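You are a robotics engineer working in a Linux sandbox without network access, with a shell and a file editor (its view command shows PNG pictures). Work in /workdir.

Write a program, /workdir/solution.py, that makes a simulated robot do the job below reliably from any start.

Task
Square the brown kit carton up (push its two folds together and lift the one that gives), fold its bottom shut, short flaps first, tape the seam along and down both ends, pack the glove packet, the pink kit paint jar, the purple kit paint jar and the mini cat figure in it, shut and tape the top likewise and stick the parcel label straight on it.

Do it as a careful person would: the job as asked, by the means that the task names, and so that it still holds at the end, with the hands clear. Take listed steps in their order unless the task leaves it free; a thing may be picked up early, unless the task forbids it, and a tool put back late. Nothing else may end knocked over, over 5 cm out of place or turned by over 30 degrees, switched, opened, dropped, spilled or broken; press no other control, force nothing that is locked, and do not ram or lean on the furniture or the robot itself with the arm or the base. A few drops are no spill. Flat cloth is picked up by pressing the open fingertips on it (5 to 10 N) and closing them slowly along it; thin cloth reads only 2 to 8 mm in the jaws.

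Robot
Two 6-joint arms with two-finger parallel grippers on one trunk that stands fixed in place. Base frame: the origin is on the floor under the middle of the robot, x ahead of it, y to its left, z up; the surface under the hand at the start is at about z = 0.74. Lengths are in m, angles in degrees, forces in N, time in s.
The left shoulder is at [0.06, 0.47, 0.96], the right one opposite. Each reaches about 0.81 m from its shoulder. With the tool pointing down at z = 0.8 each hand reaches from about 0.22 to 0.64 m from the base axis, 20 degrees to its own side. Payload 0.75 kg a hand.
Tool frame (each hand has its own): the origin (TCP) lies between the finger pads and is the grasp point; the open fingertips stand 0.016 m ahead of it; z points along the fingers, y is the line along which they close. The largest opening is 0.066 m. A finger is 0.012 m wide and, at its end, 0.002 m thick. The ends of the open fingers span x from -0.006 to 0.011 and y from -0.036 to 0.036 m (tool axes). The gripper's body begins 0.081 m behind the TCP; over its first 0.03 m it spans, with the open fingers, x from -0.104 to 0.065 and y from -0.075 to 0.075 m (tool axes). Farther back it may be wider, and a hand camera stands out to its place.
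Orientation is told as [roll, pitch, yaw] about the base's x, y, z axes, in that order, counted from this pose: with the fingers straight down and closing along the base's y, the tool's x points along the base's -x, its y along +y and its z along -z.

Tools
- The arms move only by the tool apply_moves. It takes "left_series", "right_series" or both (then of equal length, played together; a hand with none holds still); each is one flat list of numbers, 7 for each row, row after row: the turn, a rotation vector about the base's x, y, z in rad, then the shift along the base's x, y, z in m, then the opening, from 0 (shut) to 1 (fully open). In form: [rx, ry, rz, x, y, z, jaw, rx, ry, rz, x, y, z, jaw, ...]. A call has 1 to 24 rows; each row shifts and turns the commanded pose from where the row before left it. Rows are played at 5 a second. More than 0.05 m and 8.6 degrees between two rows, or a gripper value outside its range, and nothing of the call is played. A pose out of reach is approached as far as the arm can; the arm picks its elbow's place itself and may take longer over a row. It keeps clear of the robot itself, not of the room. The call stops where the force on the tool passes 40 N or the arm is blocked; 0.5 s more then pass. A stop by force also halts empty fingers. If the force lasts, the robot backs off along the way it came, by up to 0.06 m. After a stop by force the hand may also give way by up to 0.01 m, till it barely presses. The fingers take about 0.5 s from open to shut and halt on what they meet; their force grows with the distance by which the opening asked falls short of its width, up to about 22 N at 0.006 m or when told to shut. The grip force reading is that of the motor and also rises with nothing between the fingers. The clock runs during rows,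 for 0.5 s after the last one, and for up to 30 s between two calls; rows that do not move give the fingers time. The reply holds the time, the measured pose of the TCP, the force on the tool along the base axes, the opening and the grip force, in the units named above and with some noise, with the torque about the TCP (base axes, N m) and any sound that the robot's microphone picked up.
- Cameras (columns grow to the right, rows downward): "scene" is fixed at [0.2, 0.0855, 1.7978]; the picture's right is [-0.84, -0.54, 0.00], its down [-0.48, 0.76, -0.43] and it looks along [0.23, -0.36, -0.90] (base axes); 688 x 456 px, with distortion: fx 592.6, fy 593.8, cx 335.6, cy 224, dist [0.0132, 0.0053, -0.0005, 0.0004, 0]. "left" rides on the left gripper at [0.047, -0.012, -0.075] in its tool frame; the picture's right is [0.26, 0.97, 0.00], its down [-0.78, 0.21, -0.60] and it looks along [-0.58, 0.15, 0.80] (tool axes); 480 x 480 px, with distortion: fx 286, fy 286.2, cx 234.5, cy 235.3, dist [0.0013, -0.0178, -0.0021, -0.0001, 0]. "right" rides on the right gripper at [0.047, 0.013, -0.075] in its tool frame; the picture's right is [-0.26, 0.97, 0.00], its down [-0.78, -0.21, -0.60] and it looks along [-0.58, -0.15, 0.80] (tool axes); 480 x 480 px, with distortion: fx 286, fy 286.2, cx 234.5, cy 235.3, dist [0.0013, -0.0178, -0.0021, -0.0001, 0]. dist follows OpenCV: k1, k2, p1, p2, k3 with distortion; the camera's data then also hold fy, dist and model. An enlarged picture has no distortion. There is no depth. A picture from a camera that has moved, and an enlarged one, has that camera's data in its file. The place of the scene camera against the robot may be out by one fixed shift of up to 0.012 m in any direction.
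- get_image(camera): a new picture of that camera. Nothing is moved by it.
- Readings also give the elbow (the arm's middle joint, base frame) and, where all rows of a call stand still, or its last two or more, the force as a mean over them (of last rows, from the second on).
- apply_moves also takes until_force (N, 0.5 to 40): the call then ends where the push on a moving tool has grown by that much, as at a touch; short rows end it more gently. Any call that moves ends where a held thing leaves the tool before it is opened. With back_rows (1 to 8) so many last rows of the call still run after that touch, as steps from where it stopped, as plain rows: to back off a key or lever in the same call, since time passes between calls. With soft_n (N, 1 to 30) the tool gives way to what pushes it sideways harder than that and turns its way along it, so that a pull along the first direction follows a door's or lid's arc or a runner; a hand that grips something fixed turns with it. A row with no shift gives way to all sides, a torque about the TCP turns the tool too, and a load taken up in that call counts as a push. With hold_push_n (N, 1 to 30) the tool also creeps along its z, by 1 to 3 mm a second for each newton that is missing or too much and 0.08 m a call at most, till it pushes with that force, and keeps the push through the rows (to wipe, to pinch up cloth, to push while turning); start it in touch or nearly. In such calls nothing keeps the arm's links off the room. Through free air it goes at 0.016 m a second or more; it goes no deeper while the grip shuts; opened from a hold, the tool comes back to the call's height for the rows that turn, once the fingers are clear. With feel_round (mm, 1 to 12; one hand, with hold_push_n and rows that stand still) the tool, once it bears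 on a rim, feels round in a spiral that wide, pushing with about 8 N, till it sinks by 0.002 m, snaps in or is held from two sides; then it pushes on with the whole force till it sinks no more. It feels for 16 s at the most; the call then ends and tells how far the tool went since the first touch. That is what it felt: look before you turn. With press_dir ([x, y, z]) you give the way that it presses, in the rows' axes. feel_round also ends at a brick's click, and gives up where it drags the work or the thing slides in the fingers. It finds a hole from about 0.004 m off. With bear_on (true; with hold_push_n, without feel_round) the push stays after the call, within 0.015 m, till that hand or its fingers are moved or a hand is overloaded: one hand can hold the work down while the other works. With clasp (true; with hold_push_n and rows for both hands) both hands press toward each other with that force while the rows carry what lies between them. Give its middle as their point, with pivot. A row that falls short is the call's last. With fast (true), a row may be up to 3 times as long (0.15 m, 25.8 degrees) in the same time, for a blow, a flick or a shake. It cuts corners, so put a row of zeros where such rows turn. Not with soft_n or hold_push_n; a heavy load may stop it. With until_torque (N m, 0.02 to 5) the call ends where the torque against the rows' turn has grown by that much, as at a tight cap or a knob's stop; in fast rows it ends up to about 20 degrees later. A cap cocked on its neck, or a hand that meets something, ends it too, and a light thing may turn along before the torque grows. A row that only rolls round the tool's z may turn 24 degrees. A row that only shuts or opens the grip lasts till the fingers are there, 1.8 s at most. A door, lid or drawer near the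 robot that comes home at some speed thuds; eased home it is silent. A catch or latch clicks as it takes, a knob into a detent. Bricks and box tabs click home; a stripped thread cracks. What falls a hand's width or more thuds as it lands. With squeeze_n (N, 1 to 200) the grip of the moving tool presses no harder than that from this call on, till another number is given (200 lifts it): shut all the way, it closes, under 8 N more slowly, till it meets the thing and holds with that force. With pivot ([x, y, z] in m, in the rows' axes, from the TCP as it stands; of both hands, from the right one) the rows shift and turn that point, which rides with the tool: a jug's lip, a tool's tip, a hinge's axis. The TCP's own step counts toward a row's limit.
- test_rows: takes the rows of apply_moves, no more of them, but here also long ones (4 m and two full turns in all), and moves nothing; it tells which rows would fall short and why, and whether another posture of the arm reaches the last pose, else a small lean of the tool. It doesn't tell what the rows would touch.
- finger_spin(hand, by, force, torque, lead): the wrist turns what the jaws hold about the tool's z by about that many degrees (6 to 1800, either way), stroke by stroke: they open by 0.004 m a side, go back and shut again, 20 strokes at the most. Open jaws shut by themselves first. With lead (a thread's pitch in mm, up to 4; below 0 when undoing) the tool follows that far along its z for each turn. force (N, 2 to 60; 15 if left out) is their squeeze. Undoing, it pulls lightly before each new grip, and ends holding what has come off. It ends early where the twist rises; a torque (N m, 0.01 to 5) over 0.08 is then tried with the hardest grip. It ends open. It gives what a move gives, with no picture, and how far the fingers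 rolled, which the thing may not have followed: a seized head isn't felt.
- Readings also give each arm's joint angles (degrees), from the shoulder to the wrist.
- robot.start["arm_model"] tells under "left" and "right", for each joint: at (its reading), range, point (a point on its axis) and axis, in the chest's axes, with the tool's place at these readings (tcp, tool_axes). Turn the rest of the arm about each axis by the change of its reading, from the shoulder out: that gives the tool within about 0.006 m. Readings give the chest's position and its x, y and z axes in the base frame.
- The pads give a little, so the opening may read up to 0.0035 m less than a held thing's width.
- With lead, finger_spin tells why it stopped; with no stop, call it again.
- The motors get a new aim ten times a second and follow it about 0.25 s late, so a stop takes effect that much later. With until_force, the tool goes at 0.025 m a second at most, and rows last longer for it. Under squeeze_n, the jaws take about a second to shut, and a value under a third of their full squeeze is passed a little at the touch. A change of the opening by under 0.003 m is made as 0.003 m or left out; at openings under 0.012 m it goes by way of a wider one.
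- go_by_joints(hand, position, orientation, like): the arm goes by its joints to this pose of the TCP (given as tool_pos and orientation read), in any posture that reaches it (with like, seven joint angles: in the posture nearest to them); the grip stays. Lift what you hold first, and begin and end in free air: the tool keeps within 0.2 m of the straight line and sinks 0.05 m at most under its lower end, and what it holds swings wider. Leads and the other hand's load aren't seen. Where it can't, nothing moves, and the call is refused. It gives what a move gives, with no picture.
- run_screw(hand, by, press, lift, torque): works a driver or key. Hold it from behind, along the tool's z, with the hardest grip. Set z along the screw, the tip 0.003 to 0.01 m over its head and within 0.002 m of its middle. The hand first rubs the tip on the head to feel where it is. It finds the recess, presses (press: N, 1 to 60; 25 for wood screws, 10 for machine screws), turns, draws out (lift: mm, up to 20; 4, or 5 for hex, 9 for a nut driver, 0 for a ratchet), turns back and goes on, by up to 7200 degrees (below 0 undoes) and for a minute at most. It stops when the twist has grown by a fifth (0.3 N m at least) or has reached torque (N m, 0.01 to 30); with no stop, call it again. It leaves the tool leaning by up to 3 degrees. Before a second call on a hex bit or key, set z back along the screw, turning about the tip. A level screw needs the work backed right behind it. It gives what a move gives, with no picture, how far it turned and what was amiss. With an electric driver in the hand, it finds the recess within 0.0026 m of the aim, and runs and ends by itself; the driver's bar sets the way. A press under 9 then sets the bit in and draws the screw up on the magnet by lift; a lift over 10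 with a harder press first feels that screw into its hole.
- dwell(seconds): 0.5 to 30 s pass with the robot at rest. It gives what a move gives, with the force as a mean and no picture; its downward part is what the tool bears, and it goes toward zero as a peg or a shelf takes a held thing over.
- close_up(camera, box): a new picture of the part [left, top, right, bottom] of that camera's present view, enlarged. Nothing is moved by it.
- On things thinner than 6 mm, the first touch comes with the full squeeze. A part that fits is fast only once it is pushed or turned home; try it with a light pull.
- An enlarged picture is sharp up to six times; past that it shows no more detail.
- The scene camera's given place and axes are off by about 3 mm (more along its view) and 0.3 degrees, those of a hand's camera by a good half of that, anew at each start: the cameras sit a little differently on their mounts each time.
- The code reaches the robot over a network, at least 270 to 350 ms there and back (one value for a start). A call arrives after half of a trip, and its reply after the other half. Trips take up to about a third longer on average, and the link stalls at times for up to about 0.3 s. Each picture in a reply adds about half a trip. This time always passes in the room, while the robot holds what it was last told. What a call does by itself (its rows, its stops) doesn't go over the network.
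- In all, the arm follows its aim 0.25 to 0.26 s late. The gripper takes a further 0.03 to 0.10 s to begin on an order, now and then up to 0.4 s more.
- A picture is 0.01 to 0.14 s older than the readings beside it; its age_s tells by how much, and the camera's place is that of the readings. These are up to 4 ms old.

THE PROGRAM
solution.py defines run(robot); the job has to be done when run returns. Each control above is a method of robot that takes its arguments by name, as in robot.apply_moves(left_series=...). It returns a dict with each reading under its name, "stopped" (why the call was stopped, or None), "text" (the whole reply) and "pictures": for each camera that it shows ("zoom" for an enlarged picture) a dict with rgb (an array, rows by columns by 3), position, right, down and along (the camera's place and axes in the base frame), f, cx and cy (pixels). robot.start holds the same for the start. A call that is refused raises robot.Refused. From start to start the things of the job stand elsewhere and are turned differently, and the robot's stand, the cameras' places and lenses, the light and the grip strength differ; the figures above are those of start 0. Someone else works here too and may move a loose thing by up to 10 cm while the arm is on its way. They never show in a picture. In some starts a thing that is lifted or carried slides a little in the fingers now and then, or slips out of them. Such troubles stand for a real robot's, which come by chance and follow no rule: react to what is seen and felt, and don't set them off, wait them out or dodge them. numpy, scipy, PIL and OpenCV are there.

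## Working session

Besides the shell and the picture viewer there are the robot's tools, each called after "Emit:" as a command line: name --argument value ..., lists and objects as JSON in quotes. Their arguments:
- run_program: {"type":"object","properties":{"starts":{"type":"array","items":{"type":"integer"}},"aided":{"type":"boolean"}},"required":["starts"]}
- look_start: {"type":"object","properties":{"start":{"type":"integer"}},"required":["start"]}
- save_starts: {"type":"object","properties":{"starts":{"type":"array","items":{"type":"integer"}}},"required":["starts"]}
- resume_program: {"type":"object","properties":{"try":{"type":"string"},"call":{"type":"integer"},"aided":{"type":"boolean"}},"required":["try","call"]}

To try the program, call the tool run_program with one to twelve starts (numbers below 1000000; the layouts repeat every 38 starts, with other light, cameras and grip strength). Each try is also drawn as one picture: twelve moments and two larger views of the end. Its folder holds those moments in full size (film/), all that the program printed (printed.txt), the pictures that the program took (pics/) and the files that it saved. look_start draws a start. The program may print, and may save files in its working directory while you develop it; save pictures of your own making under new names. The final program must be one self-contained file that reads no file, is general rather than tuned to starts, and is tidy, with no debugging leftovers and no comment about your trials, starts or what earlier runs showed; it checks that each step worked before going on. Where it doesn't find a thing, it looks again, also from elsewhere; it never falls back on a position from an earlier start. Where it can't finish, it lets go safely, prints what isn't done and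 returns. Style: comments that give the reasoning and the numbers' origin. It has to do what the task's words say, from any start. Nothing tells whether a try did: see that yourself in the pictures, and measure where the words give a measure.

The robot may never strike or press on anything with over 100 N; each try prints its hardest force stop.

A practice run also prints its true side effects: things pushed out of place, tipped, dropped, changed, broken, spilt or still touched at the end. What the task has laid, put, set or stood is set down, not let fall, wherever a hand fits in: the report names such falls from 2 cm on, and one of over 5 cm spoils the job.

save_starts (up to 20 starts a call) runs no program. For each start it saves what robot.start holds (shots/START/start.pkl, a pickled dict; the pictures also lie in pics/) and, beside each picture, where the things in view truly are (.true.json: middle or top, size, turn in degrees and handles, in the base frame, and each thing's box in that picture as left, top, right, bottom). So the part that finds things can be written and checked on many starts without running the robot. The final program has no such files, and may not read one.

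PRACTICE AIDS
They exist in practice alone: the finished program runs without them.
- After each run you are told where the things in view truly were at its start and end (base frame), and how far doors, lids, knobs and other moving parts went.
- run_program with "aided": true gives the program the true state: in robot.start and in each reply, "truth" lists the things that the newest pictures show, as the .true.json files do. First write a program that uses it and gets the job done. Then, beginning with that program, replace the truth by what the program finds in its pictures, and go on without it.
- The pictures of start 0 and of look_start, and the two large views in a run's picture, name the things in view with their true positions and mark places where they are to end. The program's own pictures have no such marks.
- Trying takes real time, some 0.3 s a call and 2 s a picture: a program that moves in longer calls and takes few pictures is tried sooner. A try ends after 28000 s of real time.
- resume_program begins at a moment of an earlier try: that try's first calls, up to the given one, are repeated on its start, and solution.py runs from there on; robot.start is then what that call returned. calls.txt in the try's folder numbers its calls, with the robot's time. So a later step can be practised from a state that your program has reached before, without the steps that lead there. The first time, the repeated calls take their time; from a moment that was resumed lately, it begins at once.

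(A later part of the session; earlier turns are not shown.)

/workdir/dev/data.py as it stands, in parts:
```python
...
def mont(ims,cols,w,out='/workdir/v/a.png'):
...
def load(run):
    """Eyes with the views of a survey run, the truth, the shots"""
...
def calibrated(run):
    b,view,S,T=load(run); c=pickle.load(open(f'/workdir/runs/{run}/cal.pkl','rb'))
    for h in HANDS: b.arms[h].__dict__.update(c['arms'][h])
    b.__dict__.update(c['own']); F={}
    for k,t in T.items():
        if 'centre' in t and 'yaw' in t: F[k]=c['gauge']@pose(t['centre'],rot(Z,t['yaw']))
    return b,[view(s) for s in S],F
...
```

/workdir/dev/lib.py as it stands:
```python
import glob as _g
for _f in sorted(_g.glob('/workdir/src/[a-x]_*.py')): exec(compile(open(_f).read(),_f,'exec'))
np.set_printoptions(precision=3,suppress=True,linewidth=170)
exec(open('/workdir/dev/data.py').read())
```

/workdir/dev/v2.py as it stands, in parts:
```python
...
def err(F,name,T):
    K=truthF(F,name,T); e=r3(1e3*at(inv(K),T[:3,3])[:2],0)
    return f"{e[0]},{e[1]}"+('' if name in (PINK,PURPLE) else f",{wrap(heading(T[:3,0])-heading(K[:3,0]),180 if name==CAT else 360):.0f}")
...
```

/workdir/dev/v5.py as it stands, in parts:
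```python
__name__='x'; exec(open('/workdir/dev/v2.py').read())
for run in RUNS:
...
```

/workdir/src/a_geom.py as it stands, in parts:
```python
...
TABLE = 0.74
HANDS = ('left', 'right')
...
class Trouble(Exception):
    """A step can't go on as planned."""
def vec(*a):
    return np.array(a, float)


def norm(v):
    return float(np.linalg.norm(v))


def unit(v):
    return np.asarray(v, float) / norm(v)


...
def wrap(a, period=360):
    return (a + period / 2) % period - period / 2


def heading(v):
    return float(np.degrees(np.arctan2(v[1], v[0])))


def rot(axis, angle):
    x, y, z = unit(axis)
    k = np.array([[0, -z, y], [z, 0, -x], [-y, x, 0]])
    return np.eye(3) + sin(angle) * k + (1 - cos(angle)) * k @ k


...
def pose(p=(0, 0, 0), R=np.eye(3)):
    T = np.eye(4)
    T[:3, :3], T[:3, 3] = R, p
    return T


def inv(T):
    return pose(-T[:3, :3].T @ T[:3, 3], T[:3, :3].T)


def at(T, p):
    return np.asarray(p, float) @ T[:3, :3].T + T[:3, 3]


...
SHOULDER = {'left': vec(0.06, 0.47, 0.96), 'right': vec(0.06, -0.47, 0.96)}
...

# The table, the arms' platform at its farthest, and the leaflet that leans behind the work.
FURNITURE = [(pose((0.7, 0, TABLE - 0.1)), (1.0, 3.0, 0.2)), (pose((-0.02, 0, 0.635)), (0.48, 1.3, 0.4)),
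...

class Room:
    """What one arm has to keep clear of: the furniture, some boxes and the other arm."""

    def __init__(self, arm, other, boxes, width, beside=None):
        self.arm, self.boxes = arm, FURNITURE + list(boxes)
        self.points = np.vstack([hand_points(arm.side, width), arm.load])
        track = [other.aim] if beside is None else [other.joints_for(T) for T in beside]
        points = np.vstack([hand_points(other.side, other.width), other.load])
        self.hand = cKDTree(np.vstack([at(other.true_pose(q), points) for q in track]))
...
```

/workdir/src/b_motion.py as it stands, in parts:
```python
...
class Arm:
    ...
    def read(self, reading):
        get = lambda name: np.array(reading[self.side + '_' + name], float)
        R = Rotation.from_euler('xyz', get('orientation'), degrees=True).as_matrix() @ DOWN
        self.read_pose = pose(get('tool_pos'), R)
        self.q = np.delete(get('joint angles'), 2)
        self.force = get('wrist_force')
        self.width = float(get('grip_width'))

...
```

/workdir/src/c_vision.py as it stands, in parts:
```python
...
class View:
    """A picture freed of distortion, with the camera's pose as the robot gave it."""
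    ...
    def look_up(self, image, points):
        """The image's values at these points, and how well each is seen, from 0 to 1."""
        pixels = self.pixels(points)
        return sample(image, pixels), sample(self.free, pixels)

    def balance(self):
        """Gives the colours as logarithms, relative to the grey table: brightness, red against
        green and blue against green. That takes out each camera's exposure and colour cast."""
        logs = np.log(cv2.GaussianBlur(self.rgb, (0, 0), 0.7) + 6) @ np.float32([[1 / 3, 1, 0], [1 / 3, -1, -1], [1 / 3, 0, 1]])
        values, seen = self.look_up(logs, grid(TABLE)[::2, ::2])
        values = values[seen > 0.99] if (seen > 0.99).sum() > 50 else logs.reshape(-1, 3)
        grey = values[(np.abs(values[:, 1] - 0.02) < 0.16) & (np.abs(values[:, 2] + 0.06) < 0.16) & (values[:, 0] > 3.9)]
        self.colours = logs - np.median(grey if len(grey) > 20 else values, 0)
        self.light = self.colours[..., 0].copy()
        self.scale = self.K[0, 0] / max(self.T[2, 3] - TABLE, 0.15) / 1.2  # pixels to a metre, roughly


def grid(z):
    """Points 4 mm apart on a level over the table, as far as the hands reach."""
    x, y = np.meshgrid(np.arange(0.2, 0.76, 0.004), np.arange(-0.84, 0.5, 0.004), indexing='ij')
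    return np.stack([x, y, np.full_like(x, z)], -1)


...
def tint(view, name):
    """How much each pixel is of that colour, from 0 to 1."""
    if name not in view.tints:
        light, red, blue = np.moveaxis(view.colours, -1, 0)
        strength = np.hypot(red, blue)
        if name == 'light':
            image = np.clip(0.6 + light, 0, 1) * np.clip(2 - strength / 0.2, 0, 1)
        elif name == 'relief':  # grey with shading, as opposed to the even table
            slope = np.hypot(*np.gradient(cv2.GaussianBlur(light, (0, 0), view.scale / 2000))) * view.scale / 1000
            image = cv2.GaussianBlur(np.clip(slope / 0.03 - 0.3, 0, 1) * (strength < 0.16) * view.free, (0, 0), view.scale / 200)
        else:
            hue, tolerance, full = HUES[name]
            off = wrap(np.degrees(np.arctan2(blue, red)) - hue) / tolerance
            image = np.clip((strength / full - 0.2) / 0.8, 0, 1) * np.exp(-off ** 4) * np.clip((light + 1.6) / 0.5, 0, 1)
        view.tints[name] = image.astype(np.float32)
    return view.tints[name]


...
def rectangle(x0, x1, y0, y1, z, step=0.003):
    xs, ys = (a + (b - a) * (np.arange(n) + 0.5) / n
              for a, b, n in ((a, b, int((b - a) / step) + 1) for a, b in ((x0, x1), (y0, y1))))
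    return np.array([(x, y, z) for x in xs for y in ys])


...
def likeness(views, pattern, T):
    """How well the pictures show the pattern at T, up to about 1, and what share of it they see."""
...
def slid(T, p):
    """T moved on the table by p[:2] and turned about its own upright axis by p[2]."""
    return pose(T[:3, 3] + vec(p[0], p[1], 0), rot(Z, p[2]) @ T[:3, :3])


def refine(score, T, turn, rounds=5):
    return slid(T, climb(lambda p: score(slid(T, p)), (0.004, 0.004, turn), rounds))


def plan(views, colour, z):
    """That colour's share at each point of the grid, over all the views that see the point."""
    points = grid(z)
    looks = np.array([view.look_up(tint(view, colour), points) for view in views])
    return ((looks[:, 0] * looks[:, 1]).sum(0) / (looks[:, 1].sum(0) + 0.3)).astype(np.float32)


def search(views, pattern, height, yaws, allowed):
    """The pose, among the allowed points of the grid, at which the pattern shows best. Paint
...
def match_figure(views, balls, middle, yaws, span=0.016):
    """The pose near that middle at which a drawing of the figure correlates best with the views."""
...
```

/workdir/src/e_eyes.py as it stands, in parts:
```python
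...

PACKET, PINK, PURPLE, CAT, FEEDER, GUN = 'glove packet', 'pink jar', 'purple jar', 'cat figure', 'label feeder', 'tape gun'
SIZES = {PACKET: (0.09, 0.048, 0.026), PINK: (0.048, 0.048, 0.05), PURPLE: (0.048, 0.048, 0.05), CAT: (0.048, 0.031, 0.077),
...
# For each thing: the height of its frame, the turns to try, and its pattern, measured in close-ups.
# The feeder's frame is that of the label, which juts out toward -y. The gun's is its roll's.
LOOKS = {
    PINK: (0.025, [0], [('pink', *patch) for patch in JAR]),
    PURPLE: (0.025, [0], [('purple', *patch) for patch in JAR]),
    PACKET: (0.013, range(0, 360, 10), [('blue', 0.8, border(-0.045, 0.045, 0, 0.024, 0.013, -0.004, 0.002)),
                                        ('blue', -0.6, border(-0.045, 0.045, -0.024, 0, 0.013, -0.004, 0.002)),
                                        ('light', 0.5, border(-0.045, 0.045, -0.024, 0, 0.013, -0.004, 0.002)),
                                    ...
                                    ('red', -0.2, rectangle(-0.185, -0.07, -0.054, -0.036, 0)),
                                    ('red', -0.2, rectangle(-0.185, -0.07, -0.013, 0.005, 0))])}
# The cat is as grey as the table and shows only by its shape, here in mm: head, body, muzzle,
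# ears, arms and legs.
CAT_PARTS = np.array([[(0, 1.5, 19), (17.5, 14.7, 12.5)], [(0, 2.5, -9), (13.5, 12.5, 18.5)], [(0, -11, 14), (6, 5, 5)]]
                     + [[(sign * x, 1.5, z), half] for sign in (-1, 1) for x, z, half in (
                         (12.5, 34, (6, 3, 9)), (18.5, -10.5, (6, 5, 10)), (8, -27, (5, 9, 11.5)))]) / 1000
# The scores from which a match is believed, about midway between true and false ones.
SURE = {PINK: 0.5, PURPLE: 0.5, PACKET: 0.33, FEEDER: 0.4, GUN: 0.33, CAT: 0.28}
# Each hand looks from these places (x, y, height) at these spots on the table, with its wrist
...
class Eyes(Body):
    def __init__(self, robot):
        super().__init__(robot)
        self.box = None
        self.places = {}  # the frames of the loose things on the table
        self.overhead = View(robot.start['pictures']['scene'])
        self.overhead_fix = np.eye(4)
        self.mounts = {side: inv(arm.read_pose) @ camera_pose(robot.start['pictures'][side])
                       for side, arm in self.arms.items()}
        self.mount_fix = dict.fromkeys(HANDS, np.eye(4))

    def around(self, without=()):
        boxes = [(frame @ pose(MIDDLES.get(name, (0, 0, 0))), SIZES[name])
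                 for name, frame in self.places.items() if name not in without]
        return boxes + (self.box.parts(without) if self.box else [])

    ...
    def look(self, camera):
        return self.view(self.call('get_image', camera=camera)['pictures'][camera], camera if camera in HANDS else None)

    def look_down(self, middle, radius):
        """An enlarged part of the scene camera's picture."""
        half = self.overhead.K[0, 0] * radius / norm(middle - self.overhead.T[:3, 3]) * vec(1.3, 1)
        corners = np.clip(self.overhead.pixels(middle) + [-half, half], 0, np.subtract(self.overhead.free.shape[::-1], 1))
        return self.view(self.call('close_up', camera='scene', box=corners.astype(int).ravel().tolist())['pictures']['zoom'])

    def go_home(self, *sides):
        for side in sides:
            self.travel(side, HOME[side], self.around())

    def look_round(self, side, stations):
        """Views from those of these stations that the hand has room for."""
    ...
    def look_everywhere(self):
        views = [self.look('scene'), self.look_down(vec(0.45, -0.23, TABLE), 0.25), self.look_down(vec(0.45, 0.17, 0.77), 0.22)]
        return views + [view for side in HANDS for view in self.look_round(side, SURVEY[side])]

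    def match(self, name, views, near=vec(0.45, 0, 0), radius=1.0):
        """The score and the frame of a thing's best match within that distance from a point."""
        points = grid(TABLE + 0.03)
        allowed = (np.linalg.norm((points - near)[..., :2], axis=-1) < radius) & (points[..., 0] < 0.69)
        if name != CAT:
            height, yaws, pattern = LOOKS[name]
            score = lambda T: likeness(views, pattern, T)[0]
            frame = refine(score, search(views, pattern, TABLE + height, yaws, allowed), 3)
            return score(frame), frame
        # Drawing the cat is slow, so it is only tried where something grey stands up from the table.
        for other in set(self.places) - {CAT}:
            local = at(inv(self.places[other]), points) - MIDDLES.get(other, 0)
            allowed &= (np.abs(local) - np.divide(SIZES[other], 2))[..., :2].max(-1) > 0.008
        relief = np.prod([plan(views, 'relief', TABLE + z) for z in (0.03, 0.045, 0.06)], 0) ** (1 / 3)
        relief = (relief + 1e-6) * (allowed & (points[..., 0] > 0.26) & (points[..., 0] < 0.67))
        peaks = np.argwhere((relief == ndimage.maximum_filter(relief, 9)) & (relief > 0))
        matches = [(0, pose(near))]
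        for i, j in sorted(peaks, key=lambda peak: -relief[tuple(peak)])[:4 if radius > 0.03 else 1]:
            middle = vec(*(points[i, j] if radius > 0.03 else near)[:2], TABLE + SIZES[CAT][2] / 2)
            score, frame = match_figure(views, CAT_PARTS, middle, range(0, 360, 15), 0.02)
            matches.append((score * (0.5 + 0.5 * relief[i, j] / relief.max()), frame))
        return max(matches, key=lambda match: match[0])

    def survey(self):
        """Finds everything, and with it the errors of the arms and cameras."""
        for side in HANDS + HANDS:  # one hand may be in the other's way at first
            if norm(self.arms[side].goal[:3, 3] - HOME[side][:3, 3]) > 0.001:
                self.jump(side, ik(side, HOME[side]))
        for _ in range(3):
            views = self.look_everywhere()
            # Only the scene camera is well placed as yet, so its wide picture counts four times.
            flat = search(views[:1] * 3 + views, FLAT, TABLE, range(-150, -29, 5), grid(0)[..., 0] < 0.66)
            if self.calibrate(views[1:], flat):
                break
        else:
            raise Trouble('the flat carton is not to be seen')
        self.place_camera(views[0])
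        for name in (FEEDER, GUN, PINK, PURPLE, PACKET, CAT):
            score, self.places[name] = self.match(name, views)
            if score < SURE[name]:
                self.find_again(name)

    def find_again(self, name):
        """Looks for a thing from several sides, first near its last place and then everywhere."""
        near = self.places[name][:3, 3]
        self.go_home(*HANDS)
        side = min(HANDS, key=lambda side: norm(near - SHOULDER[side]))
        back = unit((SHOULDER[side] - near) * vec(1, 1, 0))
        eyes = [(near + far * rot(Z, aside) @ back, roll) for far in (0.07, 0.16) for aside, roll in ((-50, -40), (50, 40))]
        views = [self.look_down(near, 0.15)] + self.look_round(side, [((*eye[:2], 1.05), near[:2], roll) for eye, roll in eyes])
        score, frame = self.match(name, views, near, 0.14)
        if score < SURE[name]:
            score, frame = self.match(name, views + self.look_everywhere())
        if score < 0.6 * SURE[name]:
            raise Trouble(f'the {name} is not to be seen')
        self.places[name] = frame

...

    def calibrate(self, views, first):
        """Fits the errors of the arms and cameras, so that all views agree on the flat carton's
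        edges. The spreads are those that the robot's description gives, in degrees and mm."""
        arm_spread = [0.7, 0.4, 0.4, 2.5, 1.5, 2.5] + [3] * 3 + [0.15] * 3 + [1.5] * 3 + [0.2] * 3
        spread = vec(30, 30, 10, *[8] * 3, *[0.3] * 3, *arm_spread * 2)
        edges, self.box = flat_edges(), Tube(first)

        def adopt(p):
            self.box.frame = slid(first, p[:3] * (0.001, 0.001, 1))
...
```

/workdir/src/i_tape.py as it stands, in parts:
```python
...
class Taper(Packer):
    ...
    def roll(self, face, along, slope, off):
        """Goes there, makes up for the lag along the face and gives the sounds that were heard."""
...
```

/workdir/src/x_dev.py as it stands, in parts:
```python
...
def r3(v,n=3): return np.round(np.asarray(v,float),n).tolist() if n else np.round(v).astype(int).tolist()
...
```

View /workdir/v/a.png

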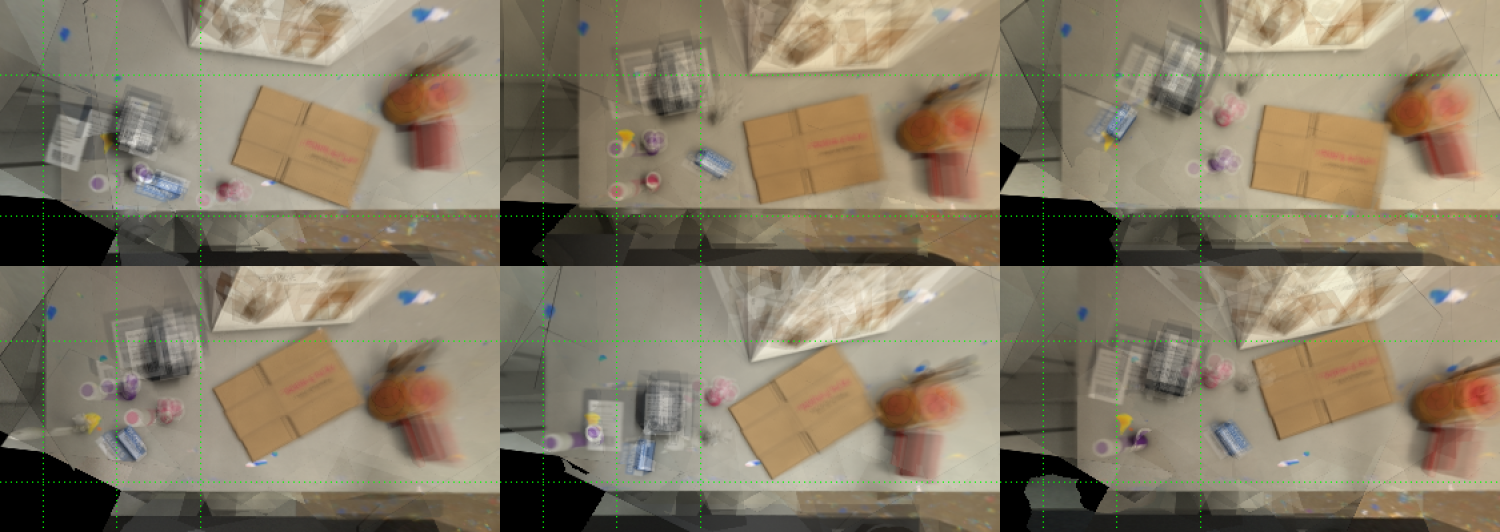

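```bash
cd /workdir; python3 - <<'EOF'
__name__='x'; exec(open('/workdir/dev/v2.py').read())
ims=[]
for run in RUNS:
    b,W,F=calibrated(run); W0=[v for v in W if v.tag in ('survey',) and v.side=='left']
    x,y=np.meshgrid(np.arange(0.8,0.1,-0.002),np.arange(0.7,0.0,-0.002),indexing='ij'); G=np.stack([x,y,0*x+TABLE],-1)
    c,w=W0[0].look_up(W0[0].rgb,G); im=np.ascontiguousarray(c*1.3)
    for yy in (0.47,0.37,0.25): im[::6,int((0.7-yy)/0.002)]=(0,255,0)
    for xx in (0.25,0.5): im[int((0.8-xx)/0.002),::6]=(0,255,0)
    cv2.putText(im,run[9:],(3,20),0,0.7,(255,0,0),2); ims.append(im)
mont(ims,6,270)
EOF
python3 - <<'EOF'
import json
for s in (0,8,29):
  for t in json.load(open(f'/workdir/shots/{s}/pics/000_scene.true.json'))['things']:
    if 'carton' not in t['name']: print(s,{k:v for k,v in t.items() if k in('name','centre','top','size','yaw')})
print(json.load(open(f'/workdir/shots/0/pics/000_scene.true.json')).keys())
EOF
```

```text
0 {'name': 'glove packet', 'centre': [0.366, 0.15, 0.753], 'size': [0.09, 0.048, 0.026], 'yaw': -45.0}
0 {'name': 'kit paint jar', 'centre': [0.597, -0.104, 0.765], 'size': [0.048, 0.048, 0.05], 'yaw': -164.0}
0 {'name': 'kit paint jar', 'centre': [0.449, 0.024, 0.765], 'size': [0.048, 0.048, 0.05], 'yaw': -121.0}
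0 {'name': 'mini cat figure', 'centre': [0.365, -0.004, 0.778], 'size': [0.048, 0.031, 0.077], 'yaw': 121.0}
0 {'name': 'parcel label', 'centre': [0.599, 0.048, 0.815], 'size': [0.076, 0.114, 0.0], 'yaw': -102.0}
0 {'name': 'label feeder', 'centre': [0.624, 0.043, 0.777], 'size': [0.12, 0.118, 0.075], 'yaw': -102.0}
8 {'name': 'glove packet', 'centre': [0.405, -0.028, 0.753], 'size': [0.09, 0.048, 0.026], 'yaw': -121.0}
8 {'name': 'kit paint jar', 'centre': [0.345, 0.146, 0.765], 'size': [0.048, 0.048, 0.05], 'yaw': -37.0}
8 {'name': 'kit paint jar', 'centre': [0.453, 0.15, 0.765], 'size': [0.048, 0.048, 0.05], 'yaw': 31.0}
8 {'name': 'mini cat figure', 'centre': [0.544, -0.041, 0.778], 'size': [0.048, 0.031, 0.077], 'yaw': -8.0}
8 {'name': 'parcel label', 'centre': [0.585, 0.077, 0.815], 'size': [0.076, 0.114, 0.0], 'yaw': -78.0}
8 {'name': 'leaflet', 'centre': [0.78, -0.342, 0.873], 'size': [0.42, 0.193, 0.265], 'yaw': -87.0}
8 {'name': 'red tape gun', 'centre': [0.463, -0.647, 0.769], 'size': [0.307, 0.125, 0.058], 'yaw': 7.0}
29 {'name': 'glove packet', 'centre': [0.328, 0.167, 0.753], 'size': [0.09, 0.048, 0.026], 'yaw': -9.0}
29 {'name': 'kit paint jar', 'centre': [0.502, -0.039, 0.765], 'size': [0.048, 0.048, 0.05], 'yaw': 161.0}
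29 {'name': 'kit paint jar', 'centre': [0.382, 0.315, 0.765], 'size': [0.048, 0.048, 0.05], 'yaw': -118.0}
29 {'name': 'mini cat figure', 'centre': [0.384, -0.018, 0.778], 'size': [0.048, 0.031, 0.077], 'yaw': -10.0}
29 {'name': 'parcel label', 'centre': [0.431, 0.119, 0.815], 'size': [0.076, 0.114, 0.0], 'yaw': -93.0}
29 {'name': 'label feeder', 'centre': [0.457, 0.118, 0.777], 'size': [0.12, 0.118, 0.075], 'yaw': -93.0}
dict_keys(['time_s', 'things'])
```

View /workdir/v/a.png

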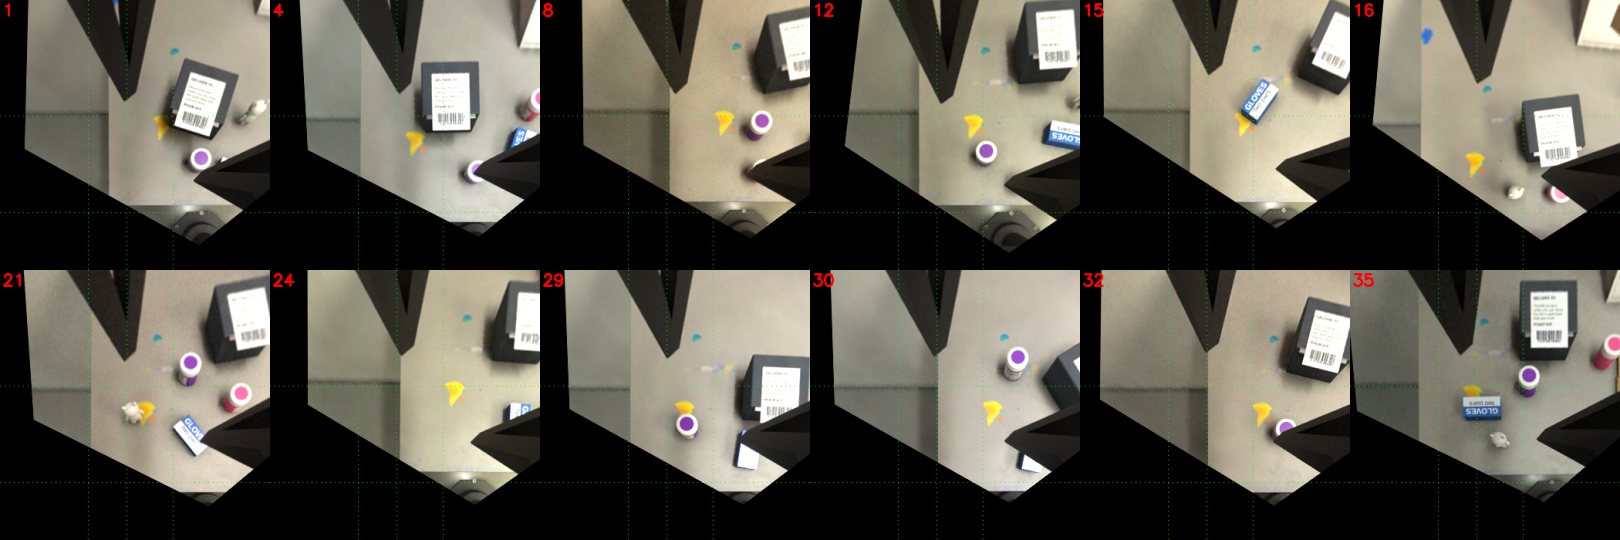

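```bash
cd /workdir
python3 - <<'EOF'
s=open('src/e_eyes.py').read()
a=s.index("PACKET, PINK"); b=s.index("JAR = [")
s=s[:a]+'''PACKET, PINK, PURPLE, CAT = 'glove packet', 'pink jar', 'purple jar', 'cat figure'
FEEDER, GUN, LEAFLET = 'label feeder', 'tape gun', 'leaflet'
SIZES = {PACKET: (0.09, 0.048, 0.026), PINK: (0.048, 0.048, 0.05), PURPLE: (0.048, 0.048, 0.05), CAT: (0.048, 0.031, 0.077),
         FEEDER: (0.12, 0.145, 0.077), GUN: (0.31, 0.13, 0.06), LEAFLET: (0.1, 0.43, 0.29)}
# Where these boxes lie in their things' frames, if not at the origin. The leaflet leans back.
MIDDLES = {FEEDER: pose((0, 0.014, -0.0375)), GUN: pose((-0.035, -0.009, 0)), LEAFLET: pose((0.087, 0, 0.125), rot(Y, 15))}
'''+s[b:]
s=s.replace("The gun's is its roll's.\n","The gun's is its roll's,\n# and the leaflet's is in the middle of its foot.\n")
s=s.replace('''-0.013, 0.005, 0))])}''','''-0.013, 0.005, 0))]),
    LEAFLET: (0, range(-20, 21, 2), [('light', 2, rectangle(0.002, 0.014, -0.21, 0.21, 0.003, 0.006)),
                                     ('light', -1.5, rectangle(-0.014, -0.002, -0.21, 0.21, 0, 0.006)),
                                     ('light', -0.25, rectangle(0.002, 0.014, -0.26, -0.215, 0, 0.006)),
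                                     ('light', -0.25, rectangle(0.002, 0.014, 0.215, 0.26, 0, 0.006))])}''')
s=s.replace("GUN: 0.33, CAT: 0.28}","GUN: 0.33, CAT: 0.28, LEAFLET: 0.2}")
s=s.replace('''        boxes = [(frame @ pose(MIDDLES.get(name, (0, 0, 0))), SIZES[name])
                 for name, frame in self.places.items() if name not in without]
''','''        boxes = [(frame @ MIDDLES.get(name, np.eye(4)), SIZES[name]) for name, frame in self.places.items() if name not in without]
''')
a=s.index("    def match(self"); b=s.index("    def survey(self")
s=s[:a]+'''    def find_edges(self, views):
        """The table's front and left edges: where the plan of it gets darker along its whole length."""
        light, points = plan(views, 'light', TABLE), grid(TABLE)
        xs, ys = points[:, 0, 0], points[0, :, 1]
        rise = np.median((np.roll(light, -1, 0) - np.roll(light, 1, 0))[:, (ys > -0.7) & (ys < 0.3)], 1)
        fall = np.median((np.roll(light, 1, 1) - np.roll(light, -1, 1))[(xs > 0.35) & (xs < 0.7)], 0)
        self.front = xs[np.argmax(rise * (xs > 0.16) * (xs < 0.33))]
        self.left_edge = ys[np.argmax(fall * (ys > 0.3) * (ys < 0.56))]

    def match(self, name, views, near=vec(0.45, 0, 0), radius=1.0, decoys=()):
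        """The score and the frame of a thing's best match within that distance from a point."""
        points = grid(TABLE + 0.03)
        away = lambda point: np.linalg.norm((points - point)[..., :2], axis=-1)
        x, y = points[..., 0], points[..., 1]
        allowed = (away(near) < radius) & (x > self.front + 0.02) & (y < self.left_edge - 0.015)
        allowed &= x > 0.58 if name == LEAFLET else x < 0.7
        for decoy in decoys:
            allowed &= away(decoy) > 0.03
        if name != CAT:
            height, yaws, pattern = LOOKS[name]
            score = lambda T: likeness(views, pattern, T)[0]
            frame = refine(score, search(views, pattern, TABLE + height, yaws, allowed), 3 * (len(yaws) > 1))
            return score(frame), frame
        # Drawing the cat is slow, so it is only tried where something grey stands up from the table.
        for T, size in self.around([CAT]):
            allowed &= (np.abs(at(inv(T), points)) - np.divide(size, 2))[..., :2].max(-1) > 0.008
        relief = (np.prod([plan(views, 'relief', TABLE + z) for z in (0.03, 0.045, 0.06)], 0) ** (1 / 3) + 1e-6) * allowed
        peaks = np.argwhere((relief == ndimage.maximum_filter(relief, 9)) & allowed)
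        spots = [(points[i, j], relief[i, j] / relief.max()) for i, j in peaks] if radius > 0.03 else [(near, 1)]
        matches = [(0, pose(near))]
        for spot, share in sorted(spots, key=lambda spot: -spot[1])[:4]:
            score, frame = match_figure(views, CAT_PARTS, vec(*spot[:2], TABLE + SIZES[CAT][2] / 2), range(0, 360, 15), 0.02)
            matches.append((score * (1 + share) / 2, frame))
        return max(matches, key=lambda match: match[0])

'''+s[b:]
s=s.replace('''        for name in (FEEDER, GUN, PINK, PURPLE, PACKET, CAT):
''','''        self.find_edges(views)
        for name in (LEAFLET, FEEDER, GUN, PINK, PURPLE, PACKET, CAT):
''')
a=s.index("    def find_again(self"); b=s.index("    def calibrate(self")
s=s[:a]+'''    def look_closer(self, name, near):
        side = min(HANDS, key=lambda side: norm(near - SHOULDER[side]))
        back = unit((SHOULDER[side] - near) * vec(1, 1, 0))
        far = max(0.07, norm(near - SHOULDER[side]) - 0.58)
        eyes = [(near + out * rot(Z, aside) @ back, aside) for out in (far, far + 0.09) for aside in (-45, 45)]
        views = [self.look_down(near, 0.15)] + self.look_round(side, [((*eye[:2], 1.05), near[:2], roll) for eye, roll in eyes])
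        return self.match(name, views, near, 0.14)

    def find_again(self, name):
        """Looks for a thing from several sides near its last place, and then all over the table."""
        self.go_home(*HANDS)
        matches, views = [self.look_closer(name, self.places[name][:3, 3])], []
        while matches[-1][0] < SURE[name] and len(matches) < 4:
            views = views or self.look_everywhere()
            guess = self.match(name, views, decoys=[frame[:3, 3] for _, frame in matches])[1]
            matches.append(self.look_closer(name, guess[:3, 3]))
        score, self.places[name] = max(matches, key=lambda match: match[0])
        if score < 0.6 * SURE[name]:
            raise Trouble(f'the {name} is not to be seen')

    def check_place(self, side, name):
        """Looks at a thing from just over it. Gives the move from its supposed place to its true
        one, or None if the hand had to go and look for it."""
        old = self.places[name]
        score, frame = self.match(name, [self.look(side)], old[:3, 3], 0.02)
        if score >= SURE[name]:
            self.places[name] = slid(old, (*(frame - old)[:2, 3], wrap(heading(frame[:3, 0]) - heading(old[:3, 0]), 180)))
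        elif old is not self.confirmed:
            self.find_again(name)
            if norm((self.places[name] - old)[:2, 3]) < 0.01:  # it is there, but shows badly from above
                self.confirmed = self.places[name]
            return None
        return self.places[name] @ inv(old)

'''+s[b:]
s=s.replace("        self.overhead = View(","        self.confirmed = self.front = self.left_edge = None\n        self.overhead = View(")
open('src/e_eyes.py','w').write(s)
s=open('src/a_geom.py').read()
a=s.index("# The table, the arms' platform"); b=s.index("class Room")
s=s[:a]+'''# The table and the arms' platform, both at their largest.
FURNITURE = [(pose((0.65, 0, TABLE - 0.1)), (1.0, 3.0, 0.2)), (pose((-0.02, 0, 0.635)), (0.48, 1.3, 0.4))]


'''+s[b:]
open('src/a_geom.py','w').write(s)
s=open('src/c_vision.py').read()
s=s.replace("np.arange(0.2, 0.76, 0.004), np.arange(-0.84, 0.5, 0.004)","np.arange(0.152, 0.82, 0.004), np.arange(-0.84, 0.58, 0.004)")
s=s.replace("values, seen = self.look_up(logs, grid(TABLE)[::2, ::2])","values, seen = self.look_up(logs, grid(TABLE)[24:-24:2, :-48:2])")
open('src/c_vision.py','w').write(s)
EOF
cat > dev/v5.py <<'EOF'
__name__='x'; exec(open('/workdir/dev/v2.py').read())
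for run in RUNS:
    b,W,F=calibrated(run); W0=[v for v in W if v.tag in ('zoom','survey')]+W[:1]; out=[run[4:]]; t0=time.time()
    b.find_edges(W0); out.append(r3([b.front,b.left_edge]))
    sc,T=b.match(LEAFLET,W0); b.places[LEAFLET]=T; out+=[round(sc,2),r3(T[:2,3]),round(heading(T[:3,0]))]
    if 'leaflet' in F: out+=[r3(at(inv(T),F['leaflet'][:3,3])),round(heading(F['leaflet'][:3,1]))]
    for name in (FEEDER,GUN,PINK,PURPLE,PACKET,CAT):
        sc,b.places[name]=b.match(name,W0); out.append(f"| {name[:4]} {sc:.2f}")
    print(*out,err(F,name,b.places[name]),round(time.time()-t0))
EOF
python3 dev/v5.py
```

```text
start1 [0.272, 0.42] 0.58 [0.577, -0.371] -19 | labe 0.68 | tape 0.52 | pink 0.83 | purp 0.77 | glov 0.41 | cat  0.25 -5,-3,0 9
start4 [0.224, 0.464] 0.54 [0.668, -0.16] -2 [0.091, 0.012, 0.133] -1 | labe 0.72 | tape 0.59 | pink 0.88 | purp 0.83 | glov 0.84 | cat  0.55 1,0,-3 9
start8 [0.276, 0.364] 0.59 [0.688, -0.363] 2 [0.093, 0.015, 0.133] 3 | labe 0.68 | tape 0.50 | pink 0.88 | purp 0.90 | glov 0.64 | cat  0.40 -1,-3,-7 10
start12 [0.268, 0.416] 0.57 [0.711, -0.25] -1 | labe 0.71 | tape 0.56 | pink 0.89 | purp 0.88 | glov 0.73 | cat  0.43 2,0,-0 8
start15 [0.272, 0.416] 0.63 [0.748, -0.288] 1 [0.093, 0.012, 0.133] 2 | labe 0.71 | tape 0.52 | pink 0.88 | purp 0.84 | glov 0.59 | cat  0.40 -1,-2,2 10
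start16 [0.18, 0.516] 0.57 [0.658, -0.102] -6 | labe 0.70 | tape 0.61 | pink 0.87 | purp 0.90 | glov 0.52 | cat  0.52 -1,-1,1 6
start21 [0.224, 0.464] 0.66 [0.718, -0.253] 3 | labe 0.74 | tape 0.57 | pink 0.88 | purp 0.88 | glov 0.53 | cat  0.30 -2,5,7 8
start24 [0.272, 0.364] 0.44 [0.694, -0.224] -3 [0.092, 0.01, 0.133] -2 | labe 0.60 | tape 0.49 | pink 0.83 | purp 0.85 | glov 0.61 | cat  0.31 -1,-1,-7 9
start29 [0.224, 0.464] 0.65 [0.66, -0.365] 12 [0.094, 0.015, 0.133] 12 | labe 0.78 | tape 0.57 | pink 0.90 | purp 0.86 | glov 0.64 | cat  0.49 -3,-3,-4 9
start30 [0.228, 0.368] 0.56 [0.628, -0.361] -1 [0.091, 0.017, 0.133] -1 | labe 0.69 | tape 0.47 | pink 0.87 | purp 0.83 | glov 0.72 | cat  0.34 0,-2,1 9
start32 [0.224, 0.368] 0.77 [0.697, -0.331] 12 [0.094, 0.017, 0.133] 13 | labe 0.76 | tape 0.53 | pink 0.91 | purp 0.83 | glov 0.77 | cat  0.27 -1,-2,-5 9
start35 [0.272, 0.524] 0.54 [0.719, -0.173] 0 | labe 0.73 | tape 0.66 | pink 0.91 | purp 0.86 | glov 0.73 | cat  0.52 2,2,-7 8
```

```bash
cd /workdir; python3 - <<'EOF'
s=open('src/e_eyes.py').read()
s=s.replace('''                                     ('light', -0.25, rectangle(0.002, 0.014, -0.26''','''                                     ('brown', -1, rectangle(-0.014, -0.002, -0.21, 0.21, 0, 0.006)),
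                                     ('light', -0.25, rectangle(0.002, 0.014, -0.26''')
s=s.replace("LEAFLET: pose((0.087, 0, 0.125)","LEAFLET: pose((0.087, 0.014, 0.125)")
open('src/e_eyes.py','w').write(s)
EOF
python3 dev/v5.py | cut -c1-80
```

```text
start1 [0.272, 0.42] 0.56 [0.731, -0.179] -8 | labe 0.68 | tape 0.52 | pink 0.83
start4 [0.224, 0.464] 0.54 [0.668, -0.16] -2 [0.091, 0.012, 0.133] -1 | labe 0.7
start8 [0.276, 0.364] 0.59 [0.688, -0.363] 2 [0.093, 0.015, 0.133] 3 | labe 0.68
start12 [0.268, 0.416] 0.57 [0.711, -0.25] -1 | labe 0.71 | tape 0.56 | pink 0.8
start15 [0.272, 0.416] 0.63 [0.748, -0.288] 1 [0.093, 0.012, 0.133] 2 | labe 0.7
start16 [0.18, 0.516] 0.57 [0.658, -0.102] -6 | labe 0.70 | tape 0.61 | pink 0.8
start21 [0.224, 0.464] 0.65 [0.718, -0.252] 3 | labe 0.74 | tape 0.57 | pink 0.8
start24 [0.272, 0.364] 0.44 [0.694, -0.224] -3 [0.092, 0.01, 0.133] -2 | labe 0.
start29 [0.224, 0.464] 0.56 [0.664, -0.375] 12 [0.092, 0.025, 0.133] 12 | labe 0
start30 [0.228, 0.368] 0.56 [0.628, -0.361] -1 [0.091, 0.017, 0.133] -1 | labe 0
start32 [0.224, 0.368] 0.51 [0.664, -0.183] 14 [0.091, -0.138, 0.133] 13 | labe 
start35 [0.272, 0.524] 0.54 [0.719, -0.173] 0 | labe 0.73 | tape 0.66 | pink 0.9
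```

```bash
cd /workdir; python3 - <<'EOF'
s=open('src/e_eyes.py').read()
a=s.index("    LEAFLET: (0, range"); b=s.index("# The cat is as grey")
s=s[:a]+'''    LEAFLET: (0, range(-20, 21, 2), [('white', 1, rectangle(0.002, 0.014, -0.21, 0.21, 0.003, 0.006)),
                                     ('white', -1, rectangle(-0.014, -0.002, -0.21, 0.21, 0, 0.006))])}
'''+s[b:]
s=s.replace("LEAFLET: pose((0.087, 0.014, 0.125)","LEAFLET: pose((0.087, 0, 0.125)")
open('src/e_eyes.py','w').write(s)
s=open('src/c_vision.py').read()
s=s.replace('''        if name == 'light':
            image = np.clip(0.6 + light, 0, 1) * np.clip(2 - strength / 0.2, 0, 1)
''','''        if name in ('light', 'white'):
            image = np.clip(0.6 + light if name == 'light' else light / 0.25, 0, 1) * np.clip(2 - strength / 0.2, 0, 1)
''')
open('src/c_vision.py','w').write(s)
EOF
python3 dev/v5.py | cut -c1-72
```

```text
start1 [0.272, 0.42] 0.62 [0.732, -0.183] -8 | labe 0.68 | tape 0.52 | p
start4 [0.224, 0.464] 0.72 [0.668, -0.151] -2 [0.092, 0.004, 0.133] -1 |
start8 [0.276, 0.364] 0.81 [0.688, -0.357] 2 [0.093, 0.009, 0.133] 3 | l
start12 [0.268, 0.416] 0.73 [0.709, -0.249] -1 | labe 0.71 | tape 0.56 |
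start15 [0.272, 0.416] 0.75 [0.748, -0.286] 1 [0.093, 0.011, 0.133] 2 | 
start16 [0.18, 0.516] 0.65 [0.659, -0.1] -7 | labe 0.70 | tape 0.61 | pi
start21 [0.224, 0.464] 0.73 [0.718, -0.248] 3 | labe 0.74 | tape 0.57 | 
start24 [0.272, 0.364] 0.52 [0.695, -0.224] -2 [0.091, 0.009, 0.133] -2 
start29 [0.224, 0.464] 0.84 [0.66, -0.364] 13 [0.095, 0.014, 0.133] 12 |
start30 [0.228, 0.368] 0.77 [0.628, -0.354] -1 [0.092, 0.01, 0.133] -1 |
start32 [0.224, 0.368] 0.73 [0.697, -0.325] 12 [0.093, 0.011, 0.133] 13 
start35 [0.272, 0.524] 0.72 [0.717, -0.172] 0 | labe 0.73 | tape 0.66 | 
```

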